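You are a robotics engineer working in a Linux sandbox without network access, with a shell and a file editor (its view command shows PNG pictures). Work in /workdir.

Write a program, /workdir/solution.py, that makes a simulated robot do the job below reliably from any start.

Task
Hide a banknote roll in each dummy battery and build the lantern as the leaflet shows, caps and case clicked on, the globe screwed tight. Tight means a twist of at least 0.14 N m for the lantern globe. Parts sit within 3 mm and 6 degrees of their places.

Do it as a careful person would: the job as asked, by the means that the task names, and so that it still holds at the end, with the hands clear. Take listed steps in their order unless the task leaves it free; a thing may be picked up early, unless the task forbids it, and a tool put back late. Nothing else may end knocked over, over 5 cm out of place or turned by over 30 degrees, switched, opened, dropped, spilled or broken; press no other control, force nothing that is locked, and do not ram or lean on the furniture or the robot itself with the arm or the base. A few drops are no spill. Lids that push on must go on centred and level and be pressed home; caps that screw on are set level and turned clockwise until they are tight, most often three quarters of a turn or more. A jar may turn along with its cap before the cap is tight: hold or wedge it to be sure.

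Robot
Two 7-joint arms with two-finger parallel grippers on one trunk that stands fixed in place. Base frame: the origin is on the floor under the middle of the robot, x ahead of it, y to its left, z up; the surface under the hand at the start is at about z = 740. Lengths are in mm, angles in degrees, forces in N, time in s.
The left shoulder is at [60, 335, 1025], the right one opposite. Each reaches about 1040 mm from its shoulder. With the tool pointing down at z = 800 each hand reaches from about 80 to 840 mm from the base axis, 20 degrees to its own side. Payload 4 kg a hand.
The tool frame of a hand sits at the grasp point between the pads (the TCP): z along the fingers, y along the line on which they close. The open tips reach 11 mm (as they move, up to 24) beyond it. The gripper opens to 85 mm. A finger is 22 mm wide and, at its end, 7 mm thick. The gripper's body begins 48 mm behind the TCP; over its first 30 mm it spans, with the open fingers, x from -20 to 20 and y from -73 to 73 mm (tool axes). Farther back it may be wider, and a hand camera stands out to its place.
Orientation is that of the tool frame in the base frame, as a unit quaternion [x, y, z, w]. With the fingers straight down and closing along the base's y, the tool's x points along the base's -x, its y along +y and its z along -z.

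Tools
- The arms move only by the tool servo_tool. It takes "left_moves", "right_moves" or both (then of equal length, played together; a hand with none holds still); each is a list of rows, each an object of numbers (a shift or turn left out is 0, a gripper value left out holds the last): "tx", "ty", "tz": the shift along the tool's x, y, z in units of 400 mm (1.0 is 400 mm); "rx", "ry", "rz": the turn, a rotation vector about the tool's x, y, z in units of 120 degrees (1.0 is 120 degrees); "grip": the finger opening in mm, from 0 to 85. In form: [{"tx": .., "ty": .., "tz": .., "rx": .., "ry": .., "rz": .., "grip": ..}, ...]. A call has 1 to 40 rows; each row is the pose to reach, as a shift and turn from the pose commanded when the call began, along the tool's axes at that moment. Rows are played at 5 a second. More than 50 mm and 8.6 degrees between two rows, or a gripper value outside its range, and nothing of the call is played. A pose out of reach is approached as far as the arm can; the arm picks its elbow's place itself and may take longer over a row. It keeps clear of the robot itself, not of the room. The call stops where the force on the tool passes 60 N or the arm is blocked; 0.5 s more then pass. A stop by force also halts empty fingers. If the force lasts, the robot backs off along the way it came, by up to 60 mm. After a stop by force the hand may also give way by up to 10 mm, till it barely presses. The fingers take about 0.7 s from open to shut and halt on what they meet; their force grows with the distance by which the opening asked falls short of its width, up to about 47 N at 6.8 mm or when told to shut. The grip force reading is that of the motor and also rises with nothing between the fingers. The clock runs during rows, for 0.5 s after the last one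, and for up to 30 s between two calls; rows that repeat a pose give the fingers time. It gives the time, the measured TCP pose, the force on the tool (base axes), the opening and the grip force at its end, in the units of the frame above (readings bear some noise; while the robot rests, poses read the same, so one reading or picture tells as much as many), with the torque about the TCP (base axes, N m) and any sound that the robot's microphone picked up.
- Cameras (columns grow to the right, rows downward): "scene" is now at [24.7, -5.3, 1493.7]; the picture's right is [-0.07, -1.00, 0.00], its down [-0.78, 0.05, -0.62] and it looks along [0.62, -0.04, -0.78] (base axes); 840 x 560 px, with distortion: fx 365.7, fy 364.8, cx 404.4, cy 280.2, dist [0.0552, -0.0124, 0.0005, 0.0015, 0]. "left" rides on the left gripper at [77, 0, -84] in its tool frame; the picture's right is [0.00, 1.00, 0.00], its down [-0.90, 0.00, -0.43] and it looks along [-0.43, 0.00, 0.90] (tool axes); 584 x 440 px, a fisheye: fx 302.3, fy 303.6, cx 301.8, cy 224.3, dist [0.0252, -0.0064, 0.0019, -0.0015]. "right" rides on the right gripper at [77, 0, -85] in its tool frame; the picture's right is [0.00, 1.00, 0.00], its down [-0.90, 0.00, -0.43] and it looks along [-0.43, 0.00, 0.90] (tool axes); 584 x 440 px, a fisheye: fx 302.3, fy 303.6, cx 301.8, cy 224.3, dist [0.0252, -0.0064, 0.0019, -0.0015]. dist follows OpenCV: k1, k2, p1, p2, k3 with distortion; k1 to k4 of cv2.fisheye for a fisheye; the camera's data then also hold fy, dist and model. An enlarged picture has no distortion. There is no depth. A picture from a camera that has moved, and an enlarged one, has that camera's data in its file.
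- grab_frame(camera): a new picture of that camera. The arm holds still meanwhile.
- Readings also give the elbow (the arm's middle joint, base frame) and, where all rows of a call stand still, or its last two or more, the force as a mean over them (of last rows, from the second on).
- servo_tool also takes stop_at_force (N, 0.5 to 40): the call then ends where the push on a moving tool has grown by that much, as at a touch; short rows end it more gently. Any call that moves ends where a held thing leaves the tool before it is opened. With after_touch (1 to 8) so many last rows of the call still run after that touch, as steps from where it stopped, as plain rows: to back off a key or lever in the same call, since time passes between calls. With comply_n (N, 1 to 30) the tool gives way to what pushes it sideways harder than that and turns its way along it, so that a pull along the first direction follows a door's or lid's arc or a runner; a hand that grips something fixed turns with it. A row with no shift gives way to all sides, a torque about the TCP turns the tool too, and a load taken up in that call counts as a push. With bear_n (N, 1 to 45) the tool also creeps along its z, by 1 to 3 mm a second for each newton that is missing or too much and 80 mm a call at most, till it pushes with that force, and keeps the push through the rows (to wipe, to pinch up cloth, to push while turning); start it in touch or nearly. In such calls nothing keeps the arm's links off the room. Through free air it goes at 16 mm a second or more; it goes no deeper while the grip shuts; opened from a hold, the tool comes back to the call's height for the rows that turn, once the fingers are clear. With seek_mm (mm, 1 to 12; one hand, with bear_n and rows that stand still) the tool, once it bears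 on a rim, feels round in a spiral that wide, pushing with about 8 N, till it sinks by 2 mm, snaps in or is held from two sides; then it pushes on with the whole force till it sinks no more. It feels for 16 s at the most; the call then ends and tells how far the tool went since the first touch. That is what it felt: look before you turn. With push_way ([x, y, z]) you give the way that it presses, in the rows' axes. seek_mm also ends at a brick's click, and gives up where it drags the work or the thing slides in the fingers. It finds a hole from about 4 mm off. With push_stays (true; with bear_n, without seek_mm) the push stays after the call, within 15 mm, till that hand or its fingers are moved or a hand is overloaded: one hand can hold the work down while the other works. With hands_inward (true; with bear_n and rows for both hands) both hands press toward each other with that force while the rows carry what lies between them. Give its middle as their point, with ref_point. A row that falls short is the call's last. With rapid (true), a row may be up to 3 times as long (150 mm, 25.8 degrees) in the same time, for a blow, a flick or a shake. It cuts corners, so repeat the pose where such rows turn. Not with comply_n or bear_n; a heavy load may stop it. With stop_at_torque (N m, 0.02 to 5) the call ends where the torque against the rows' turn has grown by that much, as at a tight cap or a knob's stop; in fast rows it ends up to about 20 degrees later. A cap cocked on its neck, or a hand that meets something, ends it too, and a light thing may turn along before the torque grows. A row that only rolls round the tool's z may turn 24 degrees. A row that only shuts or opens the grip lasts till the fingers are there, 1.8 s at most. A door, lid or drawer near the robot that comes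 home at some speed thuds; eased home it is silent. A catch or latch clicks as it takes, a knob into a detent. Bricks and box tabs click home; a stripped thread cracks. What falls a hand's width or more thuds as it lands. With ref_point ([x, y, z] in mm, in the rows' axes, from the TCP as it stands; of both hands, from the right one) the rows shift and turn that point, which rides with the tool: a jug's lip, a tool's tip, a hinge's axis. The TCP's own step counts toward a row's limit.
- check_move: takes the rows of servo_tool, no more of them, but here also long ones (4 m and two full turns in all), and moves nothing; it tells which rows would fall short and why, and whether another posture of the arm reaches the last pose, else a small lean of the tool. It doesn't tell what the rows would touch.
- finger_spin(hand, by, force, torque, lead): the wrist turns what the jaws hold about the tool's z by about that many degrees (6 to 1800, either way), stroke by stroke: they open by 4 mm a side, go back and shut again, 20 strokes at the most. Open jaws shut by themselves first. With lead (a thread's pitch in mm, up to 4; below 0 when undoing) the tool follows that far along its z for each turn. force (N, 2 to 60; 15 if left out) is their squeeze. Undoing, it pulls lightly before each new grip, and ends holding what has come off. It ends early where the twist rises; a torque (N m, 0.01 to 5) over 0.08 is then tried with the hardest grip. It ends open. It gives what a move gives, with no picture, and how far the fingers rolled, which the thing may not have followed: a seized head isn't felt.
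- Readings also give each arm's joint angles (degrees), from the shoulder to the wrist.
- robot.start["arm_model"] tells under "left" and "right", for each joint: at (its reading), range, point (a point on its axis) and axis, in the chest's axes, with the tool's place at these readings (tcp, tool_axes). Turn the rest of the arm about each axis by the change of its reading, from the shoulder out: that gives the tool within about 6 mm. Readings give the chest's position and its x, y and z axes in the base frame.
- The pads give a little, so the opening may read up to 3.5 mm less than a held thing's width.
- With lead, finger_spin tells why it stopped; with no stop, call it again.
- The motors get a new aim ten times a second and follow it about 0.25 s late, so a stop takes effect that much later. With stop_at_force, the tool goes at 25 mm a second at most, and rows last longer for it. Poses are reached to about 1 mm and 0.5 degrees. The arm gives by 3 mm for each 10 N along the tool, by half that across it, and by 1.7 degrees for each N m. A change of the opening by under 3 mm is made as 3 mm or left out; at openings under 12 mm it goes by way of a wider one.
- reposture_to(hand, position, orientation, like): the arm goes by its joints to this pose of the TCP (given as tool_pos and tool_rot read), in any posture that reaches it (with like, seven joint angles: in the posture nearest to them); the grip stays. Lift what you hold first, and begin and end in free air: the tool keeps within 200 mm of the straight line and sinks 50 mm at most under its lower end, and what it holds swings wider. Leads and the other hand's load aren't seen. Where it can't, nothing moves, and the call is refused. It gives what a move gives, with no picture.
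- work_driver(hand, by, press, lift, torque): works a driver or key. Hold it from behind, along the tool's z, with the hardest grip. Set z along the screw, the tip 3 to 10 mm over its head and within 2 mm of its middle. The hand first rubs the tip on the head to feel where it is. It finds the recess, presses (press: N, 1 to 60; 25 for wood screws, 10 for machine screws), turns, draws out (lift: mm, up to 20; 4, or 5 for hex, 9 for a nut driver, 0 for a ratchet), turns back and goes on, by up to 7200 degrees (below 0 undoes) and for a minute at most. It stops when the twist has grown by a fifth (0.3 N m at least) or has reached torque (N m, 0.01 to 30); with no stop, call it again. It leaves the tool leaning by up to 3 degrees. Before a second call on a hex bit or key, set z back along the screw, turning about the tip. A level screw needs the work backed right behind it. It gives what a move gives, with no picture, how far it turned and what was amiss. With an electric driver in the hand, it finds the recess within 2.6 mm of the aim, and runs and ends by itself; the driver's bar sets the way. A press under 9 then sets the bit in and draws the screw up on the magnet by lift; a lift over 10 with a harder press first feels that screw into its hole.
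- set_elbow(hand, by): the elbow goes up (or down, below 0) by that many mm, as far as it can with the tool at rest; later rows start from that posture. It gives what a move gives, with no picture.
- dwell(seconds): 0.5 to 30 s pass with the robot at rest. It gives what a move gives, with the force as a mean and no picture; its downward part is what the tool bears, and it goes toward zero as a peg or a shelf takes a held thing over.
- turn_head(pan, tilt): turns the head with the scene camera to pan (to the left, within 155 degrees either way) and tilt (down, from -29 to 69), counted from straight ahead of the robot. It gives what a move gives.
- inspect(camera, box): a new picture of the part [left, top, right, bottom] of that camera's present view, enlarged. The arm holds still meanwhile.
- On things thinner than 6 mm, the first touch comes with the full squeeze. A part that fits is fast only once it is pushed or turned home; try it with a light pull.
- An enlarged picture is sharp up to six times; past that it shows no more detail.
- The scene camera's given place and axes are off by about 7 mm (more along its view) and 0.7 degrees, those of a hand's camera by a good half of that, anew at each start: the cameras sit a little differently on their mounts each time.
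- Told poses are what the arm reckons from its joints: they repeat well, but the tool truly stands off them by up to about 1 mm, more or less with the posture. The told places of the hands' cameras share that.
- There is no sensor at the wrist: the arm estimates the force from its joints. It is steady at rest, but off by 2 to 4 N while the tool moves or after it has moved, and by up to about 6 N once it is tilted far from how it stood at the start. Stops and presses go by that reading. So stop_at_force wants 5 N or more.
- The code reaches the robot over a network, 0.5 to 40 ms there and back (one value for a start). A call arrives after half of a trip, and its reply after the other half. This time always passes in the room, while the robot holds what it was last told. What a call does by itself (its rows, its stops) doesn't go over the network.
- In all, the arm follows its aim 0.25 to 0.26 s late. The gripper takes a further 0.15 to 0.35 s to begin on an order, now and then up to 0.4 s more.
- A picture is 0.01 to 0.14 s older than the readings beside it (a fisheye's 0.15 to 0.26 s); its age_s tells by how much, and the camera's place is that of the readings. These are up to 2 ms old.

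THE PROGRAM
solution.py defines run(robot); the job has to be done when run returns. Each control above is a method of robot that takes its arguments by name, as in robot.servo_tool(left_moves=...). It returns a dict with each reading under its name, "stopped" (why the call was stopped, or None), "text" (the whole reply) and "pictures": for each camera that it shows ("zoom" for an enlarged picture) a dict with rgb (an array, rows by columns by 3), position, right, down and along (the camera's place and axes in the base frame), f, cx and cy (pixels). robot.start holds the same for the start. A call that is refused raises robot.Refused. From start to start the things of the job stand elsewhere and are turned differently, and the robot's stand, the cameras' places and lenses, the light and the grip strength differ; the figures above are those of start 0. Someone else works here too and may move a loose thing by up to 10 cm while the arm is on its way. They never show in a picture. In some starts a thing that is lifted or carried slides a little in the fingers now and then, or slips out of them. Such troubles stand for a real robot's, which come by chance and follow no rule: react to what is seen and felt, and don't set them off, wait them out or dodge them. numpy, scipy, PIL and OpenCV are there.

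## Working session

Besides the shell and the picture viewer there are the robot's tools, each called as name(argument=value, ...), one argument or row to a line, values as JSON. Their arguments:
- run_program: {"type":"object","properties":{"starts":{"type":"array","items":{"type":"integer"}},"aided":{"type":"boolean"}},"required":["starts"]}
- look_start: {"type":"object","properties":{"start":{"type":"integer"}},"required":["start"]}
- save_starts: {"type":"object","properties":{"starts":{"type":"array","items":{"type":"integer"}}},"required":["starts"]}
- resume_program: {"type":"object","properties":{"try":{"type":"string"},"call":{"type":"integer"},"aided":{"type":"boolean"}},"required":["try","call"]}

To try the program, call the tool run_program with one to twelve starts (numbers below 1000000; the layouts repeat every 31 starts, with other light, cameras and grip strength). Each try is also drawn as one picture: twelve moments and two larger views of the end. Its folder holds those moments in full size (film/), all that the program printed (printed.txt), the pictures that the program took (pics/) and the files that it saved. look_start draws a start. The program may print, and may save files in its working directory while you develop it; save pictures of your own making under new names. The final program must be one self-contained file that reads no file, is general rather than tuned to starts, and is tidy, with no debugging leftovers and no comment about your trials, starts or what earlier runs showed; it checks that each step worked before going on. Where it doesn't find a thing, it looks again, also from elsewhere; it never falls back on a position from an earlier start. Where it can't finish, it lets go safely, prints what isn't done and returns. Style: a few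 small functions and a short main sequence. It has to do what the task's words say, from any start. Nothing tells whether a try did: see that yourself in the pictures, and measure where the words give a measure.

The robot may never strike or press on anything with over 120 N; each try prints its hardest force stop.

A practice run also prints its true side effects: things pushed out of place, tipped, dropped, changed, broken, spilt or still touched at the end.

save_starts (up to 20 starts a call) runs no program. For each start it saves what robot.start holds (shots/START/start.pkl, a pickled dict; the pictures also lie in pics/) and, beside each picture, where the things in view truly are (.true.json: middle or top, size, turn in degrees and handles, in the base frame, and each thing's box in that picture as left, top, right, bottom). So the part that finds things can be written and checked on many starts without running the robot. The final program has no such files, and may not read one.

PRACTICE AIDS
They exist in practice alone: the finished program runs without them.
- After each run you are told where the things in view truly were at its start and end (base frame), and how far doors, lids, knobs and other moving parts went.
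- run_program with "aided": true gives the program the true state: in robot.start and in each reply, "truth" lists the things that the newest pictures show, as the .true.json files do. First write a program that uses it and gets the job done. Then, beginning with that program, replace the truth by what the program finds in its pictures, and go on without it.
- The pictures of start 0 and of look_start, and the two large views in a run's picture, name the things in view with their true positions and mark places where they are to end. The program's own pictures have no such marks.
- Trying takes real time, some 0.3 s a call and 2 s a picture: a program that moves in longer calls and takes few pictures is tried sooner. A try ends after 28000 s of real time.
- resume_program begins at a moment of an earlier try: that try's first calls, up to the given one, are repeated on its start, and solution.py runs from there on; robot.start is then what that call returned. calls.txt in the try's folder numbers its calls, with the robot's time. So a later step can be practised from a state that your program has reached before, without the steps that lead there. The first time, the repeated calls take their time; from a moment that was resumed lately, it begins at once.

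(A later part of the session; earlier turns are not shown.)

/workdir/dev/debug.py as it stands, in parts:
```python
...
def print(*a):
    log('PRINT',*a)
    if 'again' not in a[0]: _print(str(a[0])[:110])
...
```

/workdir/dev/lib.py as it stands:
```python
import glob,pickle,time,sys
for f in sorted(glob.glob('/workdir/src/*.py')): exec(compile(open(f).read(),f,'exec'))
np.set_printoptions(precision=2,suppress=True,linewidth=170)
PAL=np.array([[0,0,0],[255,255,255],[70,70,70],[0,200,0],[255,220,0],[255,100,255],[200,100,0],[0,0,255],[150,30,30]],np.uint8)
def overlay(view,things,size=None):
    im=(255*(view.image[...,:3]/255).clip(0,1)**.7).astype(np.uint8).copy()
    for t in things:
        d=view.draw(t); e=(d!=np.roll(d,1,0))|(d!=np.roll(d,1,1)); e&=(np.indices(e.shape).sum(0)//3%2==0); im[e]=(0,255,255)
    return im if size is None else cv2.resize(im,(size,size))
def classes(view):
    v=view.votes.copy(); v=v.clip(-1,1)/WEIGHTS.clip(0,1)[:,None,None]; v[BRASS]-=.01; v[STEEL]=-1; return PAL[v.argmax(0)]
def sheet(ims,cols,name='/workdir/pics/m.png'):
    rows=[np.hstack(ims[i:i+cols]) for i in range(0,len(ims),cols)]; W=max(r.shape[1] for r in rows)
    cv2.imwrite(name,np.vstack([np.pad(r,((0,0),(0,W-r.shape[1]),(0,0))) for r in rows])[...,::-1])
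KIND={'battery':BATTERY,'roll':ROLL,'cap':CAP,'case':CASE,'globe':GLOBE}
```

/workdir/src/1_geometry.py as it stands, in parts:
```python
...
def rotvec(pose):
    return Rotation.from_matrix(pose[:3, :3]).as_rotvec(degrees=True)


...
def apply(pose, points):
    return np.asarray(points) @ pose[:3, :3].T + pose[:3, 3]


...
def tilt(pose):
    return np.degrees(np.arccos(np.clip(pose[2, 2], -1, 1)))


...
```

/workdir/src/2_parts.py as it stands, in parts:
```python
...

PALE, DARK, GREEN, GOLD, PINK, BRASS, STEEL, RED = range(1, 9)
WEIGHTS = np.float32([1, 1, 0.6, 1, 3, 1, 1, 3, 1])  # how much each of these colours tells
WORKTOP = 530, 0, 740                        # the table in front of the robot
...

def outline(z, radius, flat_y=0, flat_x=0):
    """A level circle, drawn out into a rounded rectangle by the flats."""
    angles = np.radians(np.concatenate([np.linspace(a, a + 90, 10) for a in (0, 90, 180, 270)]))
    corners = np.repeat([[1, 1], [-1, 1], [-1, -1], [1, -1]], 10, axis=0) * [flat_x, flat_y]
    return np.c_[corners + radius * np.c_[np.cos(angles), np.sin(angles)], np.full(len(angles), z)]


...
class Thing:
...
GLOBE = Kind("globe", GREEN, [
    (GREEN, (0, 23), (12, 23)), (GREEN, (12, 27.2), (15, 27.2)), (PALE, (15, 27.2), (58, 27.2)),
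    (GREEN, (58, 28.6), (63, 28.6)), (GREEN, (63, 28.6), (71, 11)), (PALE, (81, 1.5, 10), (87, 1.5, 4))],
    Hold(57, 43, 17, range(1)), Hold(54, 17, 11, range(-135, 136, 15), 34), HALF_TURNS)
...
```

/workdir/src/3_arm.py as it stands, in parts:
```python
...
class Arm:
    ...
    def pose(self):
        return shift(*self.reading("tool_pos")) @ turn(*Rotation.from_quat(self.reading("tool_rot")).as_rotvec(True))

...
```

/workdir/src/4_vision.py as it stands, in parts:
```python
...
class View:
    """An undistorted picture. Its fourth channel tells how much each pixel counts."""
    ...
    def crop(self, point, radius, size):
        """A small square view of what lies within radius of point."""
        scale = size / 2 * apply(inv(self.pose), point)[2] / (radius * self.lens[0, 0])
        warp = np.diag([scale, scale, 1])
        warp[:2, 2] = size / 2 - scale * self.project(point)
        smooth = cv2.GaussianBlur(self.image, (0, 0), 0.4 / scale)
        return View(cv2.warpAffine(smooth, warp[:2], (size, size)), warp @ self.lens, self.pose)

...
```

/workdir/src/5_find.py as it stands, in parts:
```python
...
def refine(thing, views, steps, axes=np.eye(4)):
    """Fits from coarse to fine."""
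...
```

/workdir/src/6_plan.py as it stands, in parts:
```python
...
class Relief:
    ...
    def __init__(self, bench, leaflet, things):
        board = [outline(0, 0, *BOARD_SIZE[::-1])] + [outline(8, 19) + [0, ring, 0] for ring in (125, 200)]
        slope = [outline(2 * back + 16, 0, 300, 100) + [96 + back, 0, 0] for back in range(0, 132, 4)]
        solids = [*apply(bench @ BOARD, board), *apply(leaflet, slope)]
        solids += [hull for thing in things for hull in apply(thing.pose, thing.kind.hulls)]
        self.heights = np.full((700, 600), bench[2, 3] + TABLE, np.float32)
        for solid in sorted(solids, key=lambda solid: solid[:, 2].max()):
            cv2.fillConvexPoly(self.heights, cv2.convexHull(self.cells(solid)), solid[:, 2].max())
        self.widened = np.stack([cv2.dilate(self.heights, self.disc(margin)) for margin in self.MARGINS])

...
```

```bash
cd /workdir; cat >> dev/lib.py <<'E'
KN={k.name:k for k in KIND.values()}
def unpack(d): return View(np.dstack([cv2.imdecode(d['jpg'],1)[...,::-1],cv2.imdecode(d['alpha'],0)/255]).astype(np.float32),d['lens'],d['pose'])
def load(run,tag=None,kind=None):
    for f in sorted(glob.glob(f'/workdir/runs/{run}/R.pkl')):
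        for r in pickle.load(open(f,'rb')):
            if tag in(None,r['tag']) and (kind is None or r['things'][0][0].endswith(kind)):
                r['run']=f.split('/')[-2]; r['T']=[Thing(KN[n],p) for n,p in r['things']]; yield r
def views(r): return [unpack(d) for d in r['views']]
def true(r,t):
    c=[q for q in r['truth'] or [] if q['name'].endswith(t.kind.name)]
    return min(c,key=lambda q:norm(q['centre']-t.middle)) if c else None
E
cat > /tmp/t.py <<'E'
exec(open('/workdir/dev/lib.py').read())
print([q['centre'][:2] for r in load('019_start1','spot') for q in r['truth'] if 'globe' in q['name']][:9])
ims=[]
for run in '019_start0','019_start7':
    r=list(load(run,'spot'))[14:]; r=[x for x in r if x['views'][0]['pose'][2,3]>1400][0]; v=views(r)[0]; c=[q['centre'] for q in r['truth'] if 'globe' in q['name']][0]
    cr=v.crop(c,90,220); ims+=[overlay(cr,r['T']),classes(cr)]
for r in list(load('019_start3','measure','globe'))[:5]+list(load('019_start0','measure','globe'))[:3]:
    t=r['T'][0]; q=true(r,t); print(r['run'],t.middle-q['centre'],tilt(t.pose),q['tilt'])
    ims+=[overlay(v.crop(t.middle,70,220),[t]) for v in views(r)[1:2]]
sheet(ims,6)
E
python3 /tmp/t.py; sed -n '/measure globe/,$p' runs/019_start0/log.txt | head -14 | cut -c1-200;  grep -m1 "measure case" runs/019_start1/log.txt;  grep "measure case" runs/019_start6/log.txt | tail -1
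```

```text
[[523.0, -33.0], [258.0, -446.0], [258.0, -446.0], [258.0, -446.0], [258.0, -446.0], [258.0, -446.0], [258.0, -446.0], [258.0, -446.0], [258.0, -446.0]]
019_start3 [  7.24 -13.45   0.37] 90.0 88
019_start3 [  7.29 -13.44   0.37] 90.0 88
019_start3 [  7.46 -13.68   0.37] 90.0 88
019_start3 [  7.39 -13.47   0.37] 90.0 88
019_start3 [-0.54 -0.79  0.37] 90.0 88
019_start0 [-0.64 -0.77  0.79] 90.0 88
019_start0 [28.61 45.53 20.77] 101.45575364940868 0
019_start0 [-1.32 -0.59  0.69] 0.0 0
 610  measure globe [ 632.4 -199.8  776.8] tilt 90 ERR [-0.6 -0.8  0.8]/88 y2 h-77 agree 0.83
 610  plan left turn slant 45 yaw 103>195 1.50 [380.  -80.  740.2] tilt 0
 639   in hand [-5.  -0.   5.7] rot 1.6 0.75 TRUE [-1.4 -0.5  1.2] 2
 641   lower True [ 0.3 -0.3 -0.1] [-0.2, -0.1, 4.2] 53.60
 648 spot #467 1 of 1 []
 661  measure globe [406.6 -35.5 803.8] tilt 101 ERR [28.6 45.5 20.8]/0 y9 h-127 agree 0.50
 674  measure globe [376.7 -81.6 783.7] tilt 0 ERR [-1.3 -0.6  0.7]/0 y9 h0 agree 0.92
 686  measure globe [409.6 -36.4 801.8] tilt 99 ERR [31.6 44.6 18.8]/0 y9 h-127 agree 0.51
 686 spot #507 0 of 1 []
 700 spot #515 0 of 1 []
 705 spot #520 1 of 1 []
 723  measure globe [407.4 -33.1 805.4] tilt 99 ERR [29.4 47.9 22.4]/0 y9 h-123 agree 0.47
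 735  measure globe [376.7 -81.6 783.7] tilt 0 ERR [-1.3 -0.6  0.7]/0 y9 h100 agree 0.95
 748  measure globe [412.3 -38.2 802.7] tilt 100 ERR [34.3 42.8 19.7]/0 y9 h-128 agree 0.52
 457  measure case [ 716.4 -173.1  771.6] tilt 90 ERR [-0.6  0.9  0.6]/90 y73 h-18 agree 0.74
 804  measure case [426.6 -53.1 762.6] tilt 90 ERR [-0.4 -0.1 -1.4]/90 y115 h-155 agree 0.77
```

View /workdir/pics/m.png

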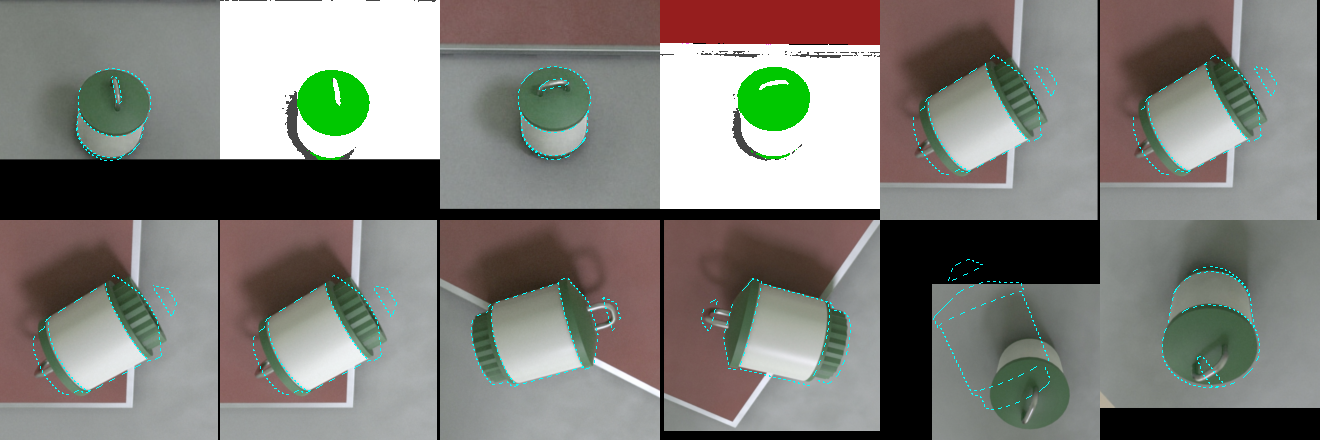

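```bash
cd /workdir && python3 - <<'E'
s=open('src/2_parts.py').read()
s=s.replace("STEEL, RED = range(1, 9)","STEEL, RED, WHITE = range(1, 10)").replace("1, 3, 1])","1, 3, 1, 1])")
s=s.replace("def outline(z, radius, flat_y=0, flat_x=0):","def outline(z, radius, flat_y=0, flat_x=0, y=0):").replace("* [flat_x, flat_y]","* [flat_x, flat_y] + [0, y]")
s=s.replace("(PALE, (15, 27.2)","(WHITE, (15, 27.2)").replace(" (PALE, (81, 1.5, 10), (87, 1.5, 4))],"," (WHITE, (83.5, 1.6, 6), (87, 1.6, 3)),\n    (WHITE, (71, 1.6, 0, 0, -7), (83, 1.6, 0, 0, -7)), (WHITE, (71, 1.6, 0, 0, 7), (83, 1.6, 0, 0, 7))],")
open('src/2_parts.py','w').write(s)
s=open('src/4_vision.py').read()
s=s.replace("        DARK: [","        WHITE: [grey + 0.5, 0 * grey + 0.05],        # says little, for the table looks the same\n        DARK: [")
open('src/4_vision.py','w').write(s)
s=open('src/6_plan.py').read()
s=s.replace("outline(8, 19) + [0, ring, 0]","outline(8, 19, y=ring)")
open('src/6_plan.py','w').write(s)
E
cat > /tmp/t.py <<'E'
exec(open('/workdir/dev/lib.py').read())
from multiprocessing import Pool
cv2.setNumThreads(1)
P=[];g=None
for r in load('019*'):
    if r['tag']=='grasp': g=r
    if r['tag']=='hand' and g: P.append((g,r)); g=None
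def one(p):
    out=[];ims=[]
    for r in p:
        e=r['T'][0]; T=r['tool']; V=views(r); t=refine(e,V,[2,0,3,0,5,0],T); q=true(r,e)
        d=lambda m:(apply(inv(T),m)-apply(inv(T),e.middle))[::2]
        out.append(np.r_[d(t.middle),rotvec(t.pose@inv(e.pose))@T[:3,1],d(q['centre']),q['tilt']]); ims.append(overlay(V[0].crop(t.middle,t.kind.reach+8,260),[t]))
    return e.kind.name[-4:]+('T' if 180-tilt(inv(T)@e.pose)>35 else ''),np.array(out),ims
R=Pool(4).map(one,P); ims=[]
for k in sorted({r[0] for r in R}):
    A=np.array([r[1] for r in R if r[0]==k]); A=A[np.abs(A[:,0,3])<5]; E=A[:,:,:3]-A[:,:,3:]*[1,1,0]; ok=A[:,1,5]<2
    print(k,len(A),'abs',E[:,1].mean(0),E[ok,1].std(0),'grasp',E[:,0].mean(0),E[:,0].std(0),'diff',(E[ok,1]-E[ok,0]).mean(0),(E[ok,1]-E[ok,0]).std(0))
    ims+=[r[2] for r in R if r[0]==k][1]
sheet(ims,5)
E
nproc; python3 /tmp/t.py
```

```text
2
cap 16 abs [-2.22  1.52  3.07] [0.85 0.92 2.46] grasp [-2.41  2.26  4.6 ] [ 3.83  3.38 12.33] diff [ 0.48 -1.28 -1.78] [ 4.56  3.85 12.8 ]
case 10 abs [-4.2   5.35  0.92] [0.94 1.93 0.83] grasp [-3.55  4.61  1.05] [0.7  1.52 1.18] diff [-0.65  0.74 -0.13] [1.24 0.73 1.39]
caseT 8 abs [-1.23  4.1   3.19] [2.1  4.33 2.8 ] grasp [-5.9   8.81  2.65] [12.83 17.31  4.07] diff [ 4.67 -4.71  0.54] [10.91 13.06  1.94]
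lobe 3 abs [-1.2   0.88  1.42] [0.68 0.64 0.33] grasp [-0.7   0.55  1.  ] [0.26 0.58 0.33] diff [-0.5   0.34  0.42] [0.42 0.07 0.2 ]
lobeT 5 abs [-1.39  1.51  3.53] [0. 0. 0.] grasp [-1.06  1.46  3.6 ] [0.77 0.92 0.42] diff [-1.23 -0.25 -2.89] [0. 0. 0.]
roll 16 abs [-3.03  4.27  1.47] [1.83 2.57 1.07] grasp [-5.9   6.23 -0.52] [6.04 3.62 6.06] diff [ 1.46 -1.94 -0.16] [2.86 4.01 1.54]
rollT 1 abs [-2.42  2.24 -0.52] [nan nan nan] grasp [-2.79  1.61  2.92] [0. 0. 0.] diff [nan nan nan] [nan nan nan]
numpy/_core/_methods.py:222: RuntimeWarning: Degrees of freedom <= 0 for slice
  ret = _var(a, axis=axis, dtype=dtype, out=out, ddof=ddof,
numpy/_core/_methods.py:180: RuntimeWarning: invalid value encountered in divide
  arrmean = um.true_divide(arrmean, div, out=arrmean,
numpy/_core/_methods.py:211: RuntimeWarning: invalid value encountered in divide
  ret = um.true_divide(
/tmp/t.py:18: RuntimeWarning: Mean of empty slice.
  print(k,len(A),'abs',E[:,1].mean(0),E[ok,1].std(0),'grasp',E[:,0].mean(0),E[:,0].std(0),'diff',(E[ok,1]-E[ok,0]).mean(0),(E[ok,1]-E[ok,0]).std(0))
numpy/_core/_methods.py:136: RuntimeWarning: invalid value encountered in divide
  ret = um.true_divide(
Traceback (most recent call last):
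  File "/tmp/t.py", line 19, in <module>
    ims+=[r[2] for r in R if r[0]==k][1]
         ~~~~~~~~~~~~~~~~~~~~~~~~~~~~^^^
IndexError: list index out of range
```

View /workdir/pics/m.png

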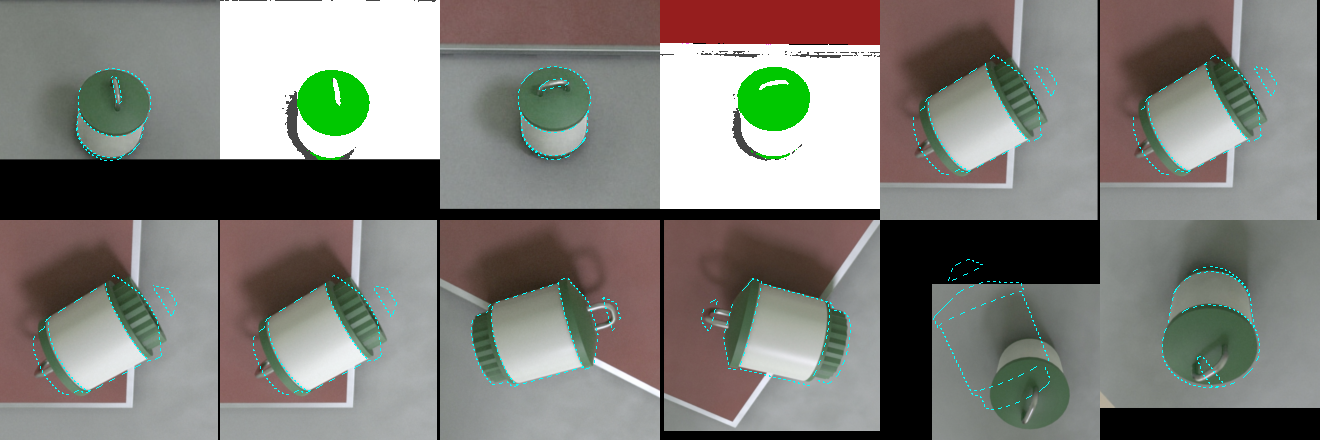

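```bash
cd /workdir && wc -l src/*.py dev/*.py && cat src/1_geometry.py src/2_parts.py src/3_arm.py
```

```text
   75 src/1_geometry.py
  110 src/2_parts.py
  105 src/3_arm.py
  134 src/4_vision.py
  157 src/5_find.py
  116 src/6_plan.py
  142 src/7_cell.py
  158 src/8_job.py
  107 dev/base.py
   32 dev/col.py
   43 dev/collect.py
   57 dev/debug.py
    6 dev/e1.py
   26 dev/lib.py
   57 dev/meas.py
   20 dev/meas2.py
    9 dev/meas3.py
    7 dev/peek.py
   24 dev/ts.py
   31 dev/tv.py
   34 dev/x.py
 1450 total
"""Builds the lantern of the leaflet: batteries, banknote rolls, caps, case, globe.

Lengths are in mm, angles in degrees, poses are 4x4 matrices. A part's frame has its origin in the middle of its
underside and z along its axis. The frame of the bench lies on the jig that holds the lantern's foot.
"""
import re
from contextlib import suppress
from dataclasses import dataclass
from functools import cached_property, lru_cache
from itertools import product

import cv2
import numpy as np
from numpy.linalg import inv, norm
from scipy.optimize import least_squares, minimize
from scipy.spatial.transform import Rotation


class Setback(Exception):
    """A step did not work."""


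# ---------------------------------------------------------------- poses

def shift(x=0, y=0, z=0):
    pose = np.eye(4)
    pose[:3, 3] = x, y, z
    return pose


def turn(x=0, y=0, z=0):
    """The pose that turns by a rotation vector."""
    pose = np.eye(4)
    pose[:3, :3] = cv2.Rodrigues(np.radians([x, y, z]))[0]
    return pose


def rotvec(pose):
    return Rotation.from_matrix(pose[:3, :3]).as_rotvec(degrees=True)


def placed(point, pose):
    """The orientation of pose, at point."""
    return shift(*(point - pose[:3, 3])) @ pose


def apply(pose, points):
    return np.asarray(points) @ pose[:3, :3].T + pose[:3, 3]


def unit(vector):
    return vector / norm(vector)


def tilt(pose):
    return np.degrees(np.arccos(np.clip(pose[2, 2], -1, 1)))


def heading(pose):
    """The turn about the vertical that takes the base's y to the pose's y."""
    return np.degrees(np.arctan2(-pose[0, 1], pose[1, 1]))


def gap(pose, other):
    """The distance and the angle between the axes of two poses."""
    return norm(pose[:3, 3] - other[:3, 3]), tilt(inv(pose) @ other)


def downward(yaw, lean=0):
    return turn(z=yaw) @ turn(y=180 + lean)


UP = np.array([0.0, 0.0, 1.0])


# ---------------------------------------------------------------- parts

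PALE, DARK, GREEN, GOLD, PINK, BRASS, STEEL, RED, WHITE = range(1, 10)
WEIGHTS = np.float32([1, 1, 0.6, 1, 3, 1, 1, 3, 1, 1])  # how much each of these colours tells
WORKTOP = 530, 0, 740                        # the table in front of the robot
TWIST = 0.4                                  # N m, well over what counts as tight
TABLE = -16                                  # the table's height in the bench frame
BOARD, BOARD_SIZE = shift(-10, 0, -8), (130, 280)
JIG_RIM = 40.75, 58.75


def outline(z, radius, flat_y=0, flat_x=0, y=0):
    """A level circle, drawn out into a rounded rectangle by the flats."""
    angles = np.radians(np.concatenate([np.linspace(a, a + 90, 10) for a in (0, 90, 180, 270)]))
    corners = np.repeat([[1, 1], [-1, 1], [-1, -1], [1, -1]], 10, axis=0) * [flat_x, flat_y] + [0, y]
    return np.c_[corners + radius * np.c_[np.cos(angles), np.sin(angles)], np.full(len(angles), z)]


@dataclass(eq=False)
class Hold:
    """A family of grips on a part."""
    width: float
    low: float                                   # how far the pads stay from the part's far end
    past: float                                  # how far the fingertips go past the part's axis
    slants: range = range(-30, 31, 10)           # between the fingers and that axis
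    reverse: float = 0                           # where fingers that come from below cross that axis
    sides: range = range(0, 360, 15)             # around that axis

    @property
    def opening(self):
        return self.width + 20


@dataclass(eq=False)
class Kind:
    name: str
    colour: int          # the colour by which it is spotted
    pieces: list         # colour, (z, radius, flats) of the lower outline, the same of the upper one
    fitting: Hold = None
    turning: Hold = None
    headings: range = range(0, 360, 30)          # how it may be turned in its seat

    @cached_property
    def hulls(self):
        return np.array([np.vstack([outline(*piece[1]), outline(*piece[-1])]) for piece in self.pieces])

    @cached_property
    def length(self):
        return self.hulls[..., 2].max()

    @cached_property
    def radius(self):
        return self.hulls[..., 0].max()

    @cached_property
    def reach(self):
        return norm(self.hulls - [0, 0, self.length / 2], axis=2).max()

    @cached_property
    def lying(self):
        return shift(-self.length / 2, 0, self.radius) @ turn(y=90)


@dataclass(eq=False)
class Thing:
    kind: Kind
    pose: np.ndarray

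    @property
    def middle(self):
        return apply(self.pose, [0, 0, self.kind.length / 2])


ANY_SLANT, HALF_TURNS = range(-150, 151, 15), range(0, 360, 180)
JIG = Kind("jig", PALE, [(PALE, (0, 0, 62.5, 44.5)), (DARK, (0.01, 0, 55, 37))])
SOCKETS = Kind("sockets", DARK, [(DARK, (0, 20, 20), (26, 20, 20))])
PARTS_BOARD = Kind("parts board", RED, [(RED, (0, 0, 273.5, 123.5))])
BATTERY = Kind("battery", GOLD, [
    (DARK, (0, 17), (41, 17)), (GOLD, (41, 17), (48, 17)), (DARK, (48, 17), (51, 17)), (DARK, (51, 15), (58, 15)),
    (PALE, (58.01, 15)), (DARK, (58.02, 13))], Hold(34, 28, 10), Hold(34, 22, 7, ANY_SLANT, 22))
ROLL = Kind("banknote roll", PINK, [(DARK, (-0.01, 1.8)), (PINK, (0, 12), (65, 12)), (DARK, (65.01, 1.8))],
            Hold(24, 48, 8), Hold(24, 30, 2.5, ANY_SLANT, 28))
CAP = Kind("cap", BRASS, [(BRASS, (0, 17), (20, 17)), (STEEL, (20.5, 4.5), (22, 4))],
           Hold(34, 6.5, 8), Hold(34, 3, 6, ANY_SLANT, 7))
CASE = Kind("case", GREEN, [
    (GREEN, (0, 23.5, 19.5), (80, 23.5, 19.5)), (DARK, (80, 16), (90, 16)), (GOLD, (90, 6), (116, 5.5))],
    Hold(47, 56, 12, range(1), sides=range(90, 360, 180)), Hold(32, 81.5, 11, range(-100, 101, 10), 97), HALF_TURNS)
GLOBE = Kind("globe", GREEN, [
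    (GREEN, (0, 23), (12, 23)), (GREEN, (12, 27.2), (15, 27.2)), (WHITE, (15, 27.2), (58, 27.2)),
    (GREEN, (58, 28.6), (63, 28.6)), (GREEN, (63, 28.6), (71, 11)), (WHITE, (83.5, 1.6, 6), (87, 1.6, 3)),
    (WHITE, (71, 1.6, 0, 0, -7), (83, 1.6, 0, 0, -7)), (WHITE, (71, 1.6, 0, 0, 7), (83, 1.6, 0, 0, 7))],
    Hold(57, 43, 17, range(1)), Hold(54, 17, 11, range(-135, 136, 15), 34), HALF_TURNS)


@dataclass
class Step:
    """A picture of the leaflet."""
    kind: Kind
    places: tuple            # along the foot
    home: float              # the height of the part when it is home
    loose: float             # how much higher it is let go
    shoulder: float          # the height on the part at which fingertips press it
    spread: float            # and their opening
    clicks: bool = False


PAIR = -19.6, 19.6
STEPS = [Step(BATTERY, PAIR, 4, 0, 58, 16), Step(ROLL, PAIR, 7, 9, 65, 0), Step(CAP, PAIR, 56, 1, 22, 0, clicks=True),
         Step(CASE, (0,), 4, 1, 80, 46, clicks=True), Step(GLOBE, (0,), 84, 8, 67, 40)]

# ---------------------------------------------------------------- arms

class Arm:
    UPPER_ARM, FOREARM, HAND = 420.8, 314.4, 309.5
    STIFFNESS = 1.5          # N per mm

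    def __init__(self, robot, name):
        self.robot, self.name, self.reply = robot, name, robot.start
        self.side = 1 if name == "left" else -1
        self.middle_yaw = 180 - 35 * self.side
        self.home = shift(430, 400 * self.side, 1000) @ downward(self.middle_yaw)
        self.camera = Camera(robot, name, self)
        self.clicked = False

    def call(self, control, **arguments):
        self.reply = getattr(self.robot, control)(**arguments)
        self.clicked |= bool(re.search("heard:.*(snap|click)", self.reply["text"]))

    def reading(self, name):
        return self.reply[f"{self.name}_{name}"]

    @property
    def pose(self):
        return shift(*self.reading("tool_pos")) @ turn(*Rotation.from_quat(self.reading("tool_rot")).as_rotvec(True))

    def yaw(self, pose):
        """The heading of a tool pose, counted within the wrist's range."""
        return (heading(pose) - self.middle_yaw + 180) % 360 - 180 + self.middle_yaw

    def posture(self, pose):
        """Joint angles that reach pose with the elbow up and a little outward; None if it is out of reach."""
        wrist = apply(pose, [0, 0, -self.HAND]) - [60, 330 * self.side, 1025]
        span, way = norm(wrist), unit(wrist)
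        if not 275 < span < 726:
            return None
        above = unit(UP - way * way[2])
        along = (self.UPPER_ARM ** 2 - self.FOREARM ** 2 + span ** 2) / (2 * span * self.UPPER_ARM)
        upper = along * way + np.sqrt(1 - along ** 2) * unit(above + 0.45 * self.side * np.cross(above, way))
        hinge = unit(np.cross(upper, way))
        shoulder = np.c_[np.cross(hinge, upper), hinge, upper]
        elbow = np.degrees(np.arccos(upper @ unit(wrist - self.UPPER_ARM * upper)))
        hand = (shoulder @ turn(y=elbow)[:3, :3]).T @ (pose @ turn(z=180))[:3, :3]
        first, last = Rotation.from_matrix([shoulder, hand]).as_euler("ZYZ", degrees=True)
        return np.r_[first, elbow, last] * [-self.side, 1, self.side, 1, self.side, 1, self.side]

    def strain(self, pose):
        """About 0 for an easy pose, 1 or more near the joints' ends, infinite beyond them."""
        joints = self.posture(pose)
        if joints is None:
            return np.inf
        used = np.abs(np.r_[joints[3:], self.yaw(pose)] - [75, 0, 62, 0, self.middle_yaw]) / [68, 140, 52, 160, 150]
        return np.inf if used.max() > 1 else np.sum(used ** 4)

    def line(self, start, end, step=40):
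        """Poses from start to end, each within one row of the last, turning the way that the wrist can."""
        swing = self.yaw(end) - self.yaw(start)
        rest = rotvec(inv(turn(z=swing) @ start) @ end)
        way = end[:3, 3] - start[:3, 3]
        count = int(max(norm(way) / step, norm(swing * start[2, :3] + rest) / 7, np.hypot(swing, norm(rest)) / 7)) + 1
        return [placed(start[:3, 3] + t * way, turn(z=t * swing) @ start @ turn(*t * rest))
                for t in np.arange(1, count + 1) / count]

    def route(self, corners, step=30):
        """Poses along straight lines through the corners, with a short rest at each."""
        return [pose for start, end in zip(corners, corners[1:]) for pose in self.line(start, end, step) + [end]]

    def rows(self, poses):
        rows, last, back = [], np.zeros(3), inv(self.pose)
        for pose in poses:
            step = back @ pose
            angle = rotvec(step)
            last = angle - 360 * unit(angle) if norm(angle - last) > 180 else angle
            rows.append(dict(zip(("tx", "ty", "tz", "rx", "ry", "rz"), np.r_[step[:3, 3] / 400, last / 120].tolist())))
        return {f"{self.name}_moves": rows}

    def can_follow(self, poses):
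        every = len(poses) // 40 + 1
        return "fall short" not in self.robot.check_move(**self.rows(poses[::-every][::-1]))["text"]

    def follow(self, poses, **options):
        """Plays the poses; False if the robot stopped on the way."""
        for first in range(0, len(poses), 40):
            self.call("servo_tool", **self.rows(poses[first:first + 40]), **options)
            if self.reply["stopped"]:
                return False
        return True

    def move(self, pose, step=40, **options):
        return self.follow(self.line(self.pose, pose, step), **options)

    def reposture(self, pose):
        joints = self.posture(pose)
        if joints is None:
            raise Setback("a pose is out of reach")
        self.call("reposture_to", hand=self.name, position=pose[:3, 3].tolist(), like=joints.tolist(),
                  orientation=Rotation.from_matrix(pose[:3, :3]).as_quat().tolist())

    def grip(self, opening):
        self.call("servo_tool", **{f"{self.name}_moves": [{"grip": opening}]})

    def push(self, force, **options):
        """Presses down with a force and eases off again."""
        self.follow([self.pose] * 10, bear_n=force, push_way=(-self.pose[2, :3]).tolist(), **options)
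        self.move(shift(z=max(0, self.reading("ft_force")[2] - 5) / self.STIFFNESS) @ self.pose, 10)
```

```bash
cd /workdir && cat src/4_vision.py src/5_find.py
```

```text
# ---------------------------------------------------------------- pictures

def told_pose(picture):
    pose = np.eye(4)
    pose[:3] = np.transpose([picture[key] for key in ("right", "down", "along", "position")])
    return pose


def colour_votes(rgb):
    """For each colour and pixel a vote from -1 (not that colour) to 1."""
    red, green, blue = cv2.split(np.log(rgb + 4))
    warm, cool, light = red - green, blue - green, rgb.max(axis=2)
    grey = np.minimum(0.2 - np.abs(warm), cool + 0.3) / 0.06
    margins = {
        PALE: [grey, (light - 55) / 15],
        WHITE: [grey + 0.5, 0 * grey + 0.05],        # says little, for the table looks the same
        DARK: [(46 - light) / 12 + 2 * grey.clip(0, 1), (warm + 0.22) / 0.06],
        GREEN: [(-0.17 - warm) / 0.06, (-0.12 - cool) / 0.06],
        GOLD: [(-0.33 - cool) / 0.12, (warm + 0.1) / 0.06, (0.6 - warm) / 0.15, (light - 35) / 10],
        PINK: [(warm - 0.1) / 0.06, (cool - 0.25 * warm + 0.1) / 0.05, (light - 35) / 10],
        BRASS: [(-0.3 - cool) / 0.12, (warm + 0.1) / 0.06, (light - 25) / 10],
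        STEEL: [(cool + 0.45) / 0.12, (0.25 - warm) / 0.06],
        RED: [(warm - 0.25) / 0.06, (0.03 - cool) / 0.05, (cool + 0.27) / 0.1]}
    return np.stack([0 * warm] + [np.min(margins[colour], axis=0).clip(-1, 1) for colour in sorted(margins)])


class View:
    """An undistorted picture. Its fourth channel tells how much each pixel counts."""

    def __init__(self, image, lens, pose):
        self.image, self.lens, self.pose = image, lens, pose
        self.matrix = lens @ inv(pose)[:3]

    @cached_property
    def votes(self):
        return colour_votes(self.image[..., :3]) * self.image[..., 3] * WEIGHTS[:, None, None]

    def project(self, points):
        pixels = apply(self.matrix, points)
        return pixels[..., :2] / np.maximum(pixels[..., 2:], 10)

    def cast(self, pixels, height):
        """Where the rays through pixels come down to a height."""
        rays = np.insert(np.asarray(pixels, float), 2, 1, axis=-1) @ inv(self.matrix[:, :3]).T
        return self.pose[:3, 3] + rays * (height - self.pose[2, 3]) / rays[..., 2:]

    def brightness(self, points):
        smooth = cv2.GaussianBlur(self.image[..., 1], (0, 0), 1)
        return cv2.remap(smooth, self.project(points).astype(np.float32), None, cv2.INTER_LINEAR)

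    def crop(self, point, radius, size):
        """A small square view of what lies within radius of point."""
        scale = size / 2 * apply(inv(self.pose), point)[2] / (radius * self.lens[0, 0])
        warp = np.diag([scale, scale, 1])
        warp[:2, 2] = size / 2 - scale * self.project(point)
        smooth = cv2.GaussianBlur(self.image, (0, 0), 0.4 / scale)
        return View(cv2.warpAffine(smooth, warp[:2], (size, size)), warp @ self.lens, self.pose)

    def draw(self, thing):
        """The colour that each pixel would have from the thing; 0 beside it."""
        hulls = thing.kind.hulls
        pixels = (16 * self.project(apply(thing.pose, hulls))).round().astype(np.int32)
        eye = (self.pose[:3, 3] - thing.pose[:3, 3]) @ thing.pose[:3, 2]
        drawing = np.zeros(self.image.shape[:2], np.uint8)
        for piece in np.argsort(np.minimum(eye - hulls[:, 0, 2], hulls[:, -1, 2] - eye)):
            cv2.fillConvexPoly(drawing, cv2.convexHull(pixels[piece]), thing.kind.pieces[piece][0], shift=4)
        return drawing

    def support(self, thing):
        """The votes of the pixels that the thing would cover."""
        drawing = self.draw(thing).ravel()
        covered = np.flatnonzero(drawing)
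        return self.votes.reshape(len(self.votes), -1)[drawing[covered], covered]

    def without(self, things):
        """This view without the pixels that the things explain."""
        image = self.image.copy()
        for drawing in map(self.draw, things):
            for colour in np.unique(drawing[drawing > 0]):
                image[widen(drawing == colour, 3) & (self.votes[colour] > -0.5), 3] = 0
        return View(image, self.lens, self.pose)

    def learn(self, thing):
        """Adapts the votes to the colours that this picture has on the thing and around it."""
        drawing = self.draw(thing)
        red, green, blue = cv2.split(np.log(self.image[..., :3] + 4))
        codes = np.stack([(red + green - 3) * 3.5, (red - green + 0.7) * 14, (blue - green + 1.6) * 14], axis=2)
        codes = codes.astype(int).clip(0, 31) @ [1024, 32, 1]
        for colour in np.unique(drawing[drawing > 0]):
            inside = drawing == colour
            own, other = (np.bincount(codes[mask], minlength=32 ** 3) / (mask.sum() + 1)
                          for mask in (inside, widen(inside, 10) & ~inside))
            learnt = ((own - other) / (own + other + 1e-3))[codes] * self.image[..., 3]
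            self.votes[colour] = 0.3 * self.votes[colour] + 0.7 * WEIGHTS[colour] * learnt


def widen(mask, pixels):
    return cv2.dilate(mask.astype(np.uint8), np.ones((2 * pixels + 1,) * 2)) > 0


class Camera:
    def __init__(self, robot, name, arm=None):
        self.robot, self.name, self.arm = robot, name, arm
        self.first = robot.grab_frame(camera=name)["pictures"][name]
        self.mount = inv(self.carrier) @ told_pose(self.first)
        self.error, self.gains = np.eye(4), np.ones(3)

    @property
    def carrier(self):
        return self.arm.pose if self.arm else np.eye(4)

    def shoot(self, point, radius):
        """An enlarged view of what lies within radius of point."""
        rays = apply(inv(self.carrier @ self.mount), point) + radius * np.array(list(product((-1, 0, 1), (-1, 0, 1), [0])))
        sideways = norm(rays[:, :2], axis=1, keepdims=True) + 1e-9
        angles = np.arctan2(sideways, rays[:, 2:]).clip(0, 0.9)
        pixels = rays[:, :2] / sideways * self.first["f"] * (angles if self.arm else np.tan(angles))
        pixels = np.clip(pixels + [self.first["cx"], self.first["cy"]], 0, self.first["rgb"].shape[1::-1])
        box = np.r_[pixels.min(axis=0), pixels.max(axis=0)].round().tolist()
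        zoom = self.robot.inspect(camera=self.name, box=box)["pictures"]["zoom"]
        lens = np.array([[zoom["f"], 0, zoom["cx"]], [0, zoom["f"], zoom["cy"]], [0, 0, 1]])
        image = np.insert(zoom["rgb"] * self.gains, 3, 1, axis=2).astype(np.float32)
        return View(image, lens, told_pose(zoom) @ self.error)

    def balance(self, view):
        """Takes the colour cast out, by the red of the parts board."""
        colours = view.image[..., :3].reshape(-1, 3) + 4
        tints = np.log(colours / colours[:, 1:2])
        red = (np.abs(tints - [0.42, 0, -0.2]) < 0.2).all(axis=1) & (colours[:, 1] > 35)
        if red.mean() < 0.02:
            raise Setback("the parts board is not in sight")
        self.gains *= np.exp([0.42, 0, -0.05] - np.median(tints[red], axis=0))


# ---------------------------------------------------------------- finding things

def score(thing, views):
    return sum(view.support(thing).sum() for view in views)


def agreement(thing, views):
    """The share of the thing's telling colour that the views show where it should be."""
    colour = thing.kind.colour
    return np.concatenate([view.votes[colour][view.draw(thing) == colour] > 0 for view in views] + [[0]]).mean()


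def fit(thing, views, steps, axes=np.eye(4), effort=40):
    """Moves a thing to where it best matches the views. steps: the first steps along and about axes, 0 to hold."""
    pivot = placed(thing.middle, axes)
    local, moves = inv(pivot) @ thing.pose, np.diag(steps)[np.nonzero(steps)]

    def moved(amounts):
        move = amounts @ moves
        return Thing(thing.kind, pivot @ shift(*move[:3]) @ turn(*move[3:]) @ local)

    simplex = np.eye(len(moves) + 1, len(moves), -1)
    options = dict(initial_simplex=simplex, maxfev=effort * len(moves), xatol=0.02, fatol=np.inf)
    return moved(minimize(lambda x: -score(moved(x), views), simplex[0], method="Nelder-Mead", options=options).x)


def refine(thing, views, steps, axes=np.eye(4)):
    """Fits from coarse to fine."""
    for size, scale in (100, 1), (200, 0.4), (300, 0.15):
        crops = [view.crop(thing.middle, 1.15 * thing.kind.reach + 4, size) for view in views]
        for crop in crops if size > 100 else []:
            crop.learn(thing)
        for sign in 1, -0.6:
            thing = fit(thing, crops, sign * scale * np.array(steps), axes)
    return thing


def slide(thing, crop):
    """Slides a thing from the middle of a crop to the place at its height that matches best."""
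    drawing = crop.draw(thing)
    scores = sum(cv2.filter2D(crop.votes[colour], -1, np.float32(drawing == colour), borderType=cv2.BORDER_CONSTANT)
                 for colour in np.unique(drawing[drawing > 0]))
    return Thing(thing.kind, shift(*crop.cast(cv2.minMaxLoc(scores)[3], thing.middle[2]) - thing.middle) @ thing.pose)


def guesses(kind, view, place):
    """How a part would best rest near a place on the floor: upright, lying and upside down."""
    upright = [turn(z=angle) for angle in (range(0, 180, 20) if kind.headings is HALF_TURNS else [0])]
    lying = [turn(z=angle) @ kind.lying for angle in range(0, 360, 20)]
    for poses in [upright, lying] + [[shift(z=kind.length) @ turn(y=180)]] * (kind in (BATTERY, CAP)):
        things = [Thing(kind, shift(*place) @ pose) for pose in poses]
        crop = view.crop(things[0].middle, kind.reach + 30, 72)
        yield max((slide(thing, crop) for thing in things), key=lambda thing: score(thing, [crop]))


def floor_under(point, bench):
    on_board = (np.abs(apply(inv(bench @ BOARD), point)[:2]) < BOARD_SIZE).all()
    return np.r_[point[:2], bench[2, 3] + (BOARD[2, 3] if on_board else TABLE)]


def sightings(kind, view, bench):
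    """The places on the table, in front of the leaflet, where the view shows the part's colour."""
    points = view.cast(np.argwhere(view.votes[kind.colour] > 0.3)[:, ::-1], bench[2, 3] + kind.length / 3)
    ahead, aside, _ = apply(inv(bench), points).T
    points = points[((ahead < 140) | (np.abs(aside) > 320)) & (np.abs(points[:, :2] - [580, 0]) < [330, 510]).all(axis=1)]
    cells, members, counts = np.unique(points[:, :2] // 40, axis=0, return_inverse=True, return_counts=True)
    return [floor_under(points[members.ravel() == cell].mean(axis=0), bench)
            for cell in np.argsort(-counts)[:10] if counts[cell] > 8]


def spot(kinds, view, bench):
    """The loose parts that a view shows, roughly placed."""
    things = []
    for kind in kinds:
        found = [thing for place in sightings(kind, view, bench) for thing in guesses(kind, view, place)]
        best = max(found, key=lambda thing: score(thing, [view]), default=None)
        if best:
            best = fit(best, [view.crop(best.middle, kind.reach + 10, 100)], [2, 2, 0, 0, 0, 8])
        if best and agreement(best, [view]) > 0.35:
            things.append(best)
            view = view.without([best])
    return things


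def measure(kind, views, place, bench):
    """The exact pose of the part near a place, from close views."""
    def freed(guess):
        crops = [view.crop(guess.middle, kind.reach + 15, 80) for view in views]
        return guess, fit(fit(guess, crops, [3, 3, 6, 0, 0, 0]), crops, [2, 2, 2, 8, 8, 8])

    pairs = map(freed, guesses(kind, views[0], floor_under(place, bench)))
    level, free = max(pairs, key=lambda pair: score(pair[1], views))
    free = refine(free, views, [2, 2, 2, 6, 6, 6])
    level = shift(*floor_under(free.middle, bench) - [*level.middle[:2], floor_under(place, bench)[2]]) @ level.pose
    level = refine(Thing(kind, level), views, [2, 2, 0, 0, 0, 6])
    thing = level if norm(level.middle - free.middle) < 5 and gap(level.pose, free.pose)[1] < 9 else free
    if kind is ROLL and tilt(thing.pose) > 90:
        thing.pose = thing.pose @ shift(z=kind.length) @ turn(y=180)
    if tilt(thing.pose) > 45 and kind is not CASE:
        thing.pose = thing.pose @ turn(z=np.degrees(np.arctan2(thing.pose[2, 1], thing.pose[2, 0])))
    return thing


def find_board(view, height):
    """The rough pose of the bench, from the red board."""
    patches = cv2.findContours(np.uint8(view.votes[RED] > 0), cv2.RETR_EXTERNAL, cv2.CHAIN_APPROX_SIMPLE)[0]
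    edge = view.cast(max(patches, key=cv2.contourArea)[:, 0], height)
    board = Thing(PARTS_BOARD, shift(*(edge.min(axis=0) + edge.max(axis=0)) / 2))
    for scale in 1, -0.3:
        board = fit(board, [view], scale * np.array([4, 4, 6, 0, 0, 1]))
    if agreement(board, [view]) < 0.5:
        raise Setback("the parts board is not in sight")
    return board.pose @ inv(BOARD)


def find_leaflet(view, bench):
    """The pose of the leaflet's lower edge: the first bright line behind the board."""
    def contrast(edge):
        strip = np.array([[[x, y, 0] for y in range(-160, 161, 8)] for x in (-3, 6)])
        return np.diff(view.brightness(apply(edge, strip)), axis=0).mean() - 0.2 * edge[0, 3]

    return max((bench @ shift(x, 0, TABLE) @ turn(z=angle) for x in range(134, 230, 2) for angle in range(-8, 9)),
               key=contrast)


def rim_pixels(view, bench):
    """Pixels on the middle line of the jig's rim."""
    jig = fit(Thing(JIG, bench), [view.crop(bench[:3, 3], 100, 60)], [4, 4, 0, 0, 0, 2])
    jig = fit(jig, [view.crop(jig.middle, 90, 200)], [2, 2, 4, 0, 0, 1])
    across = np.arange(-70, 71) / 10
    side = np.array([[[x, y, 0] for x in across] for y in range(-30, 31, 4)])
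    points = np.vstack([apply(jig.pose @ turn(z=90 * i) @ shift(JIG_RIM[i % 2]), side) for i in range(4)])
    slopes = np.gradient(cv2.blur(view.brightness(points), (5, 1)), axis=1)
    bands = slopes[:, :-75].clip(0) * -slopes[:, 75:]
    rows = np.flatnonzero(bands.max(axis=1) > 0.3 * np.median(bands.max(axis=1)))
    first = bands[rows].argmax(axis=1)
    return view.project(points[rows, first] / 2 + points[rows, first + 75] / 2)


def calibrate(views, bench):
    """The error of a hand's camera and the exact pose of the bench, from views of the jig from several sides."""
    rims = [rim_pixels(view, bench) for view in views]

    def poses(x):
        return shift(*x[:3]) @ turn(*x[3:6]), bench @ shift(*x[6:9]) @ turn(z=x[9])

    def misses(x):
        error, jig = poses(x)
        points = [View(view.image, view.lens, inv(jig) @ view.pose @ error).cast(rim, 0) for view, rim in zip(views, rims)]
        return np.r_[(np.abs(np.vstack(points)[:, :2]) - JIG_RIM).max(axis=1), x * [0.7, 0.7, 0.5, 8, 8, 8, 0, 0, 4, 0]]

    result = least_squares(misses, least_squares(misses, np.zeros(10)).x, loss="soft_l1", f_scale=0.5)
    if np.median(np.abs(result.fun)) > 1:
        raise Setback("the views of the jig do not agree")
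    return poses(result.x)
```

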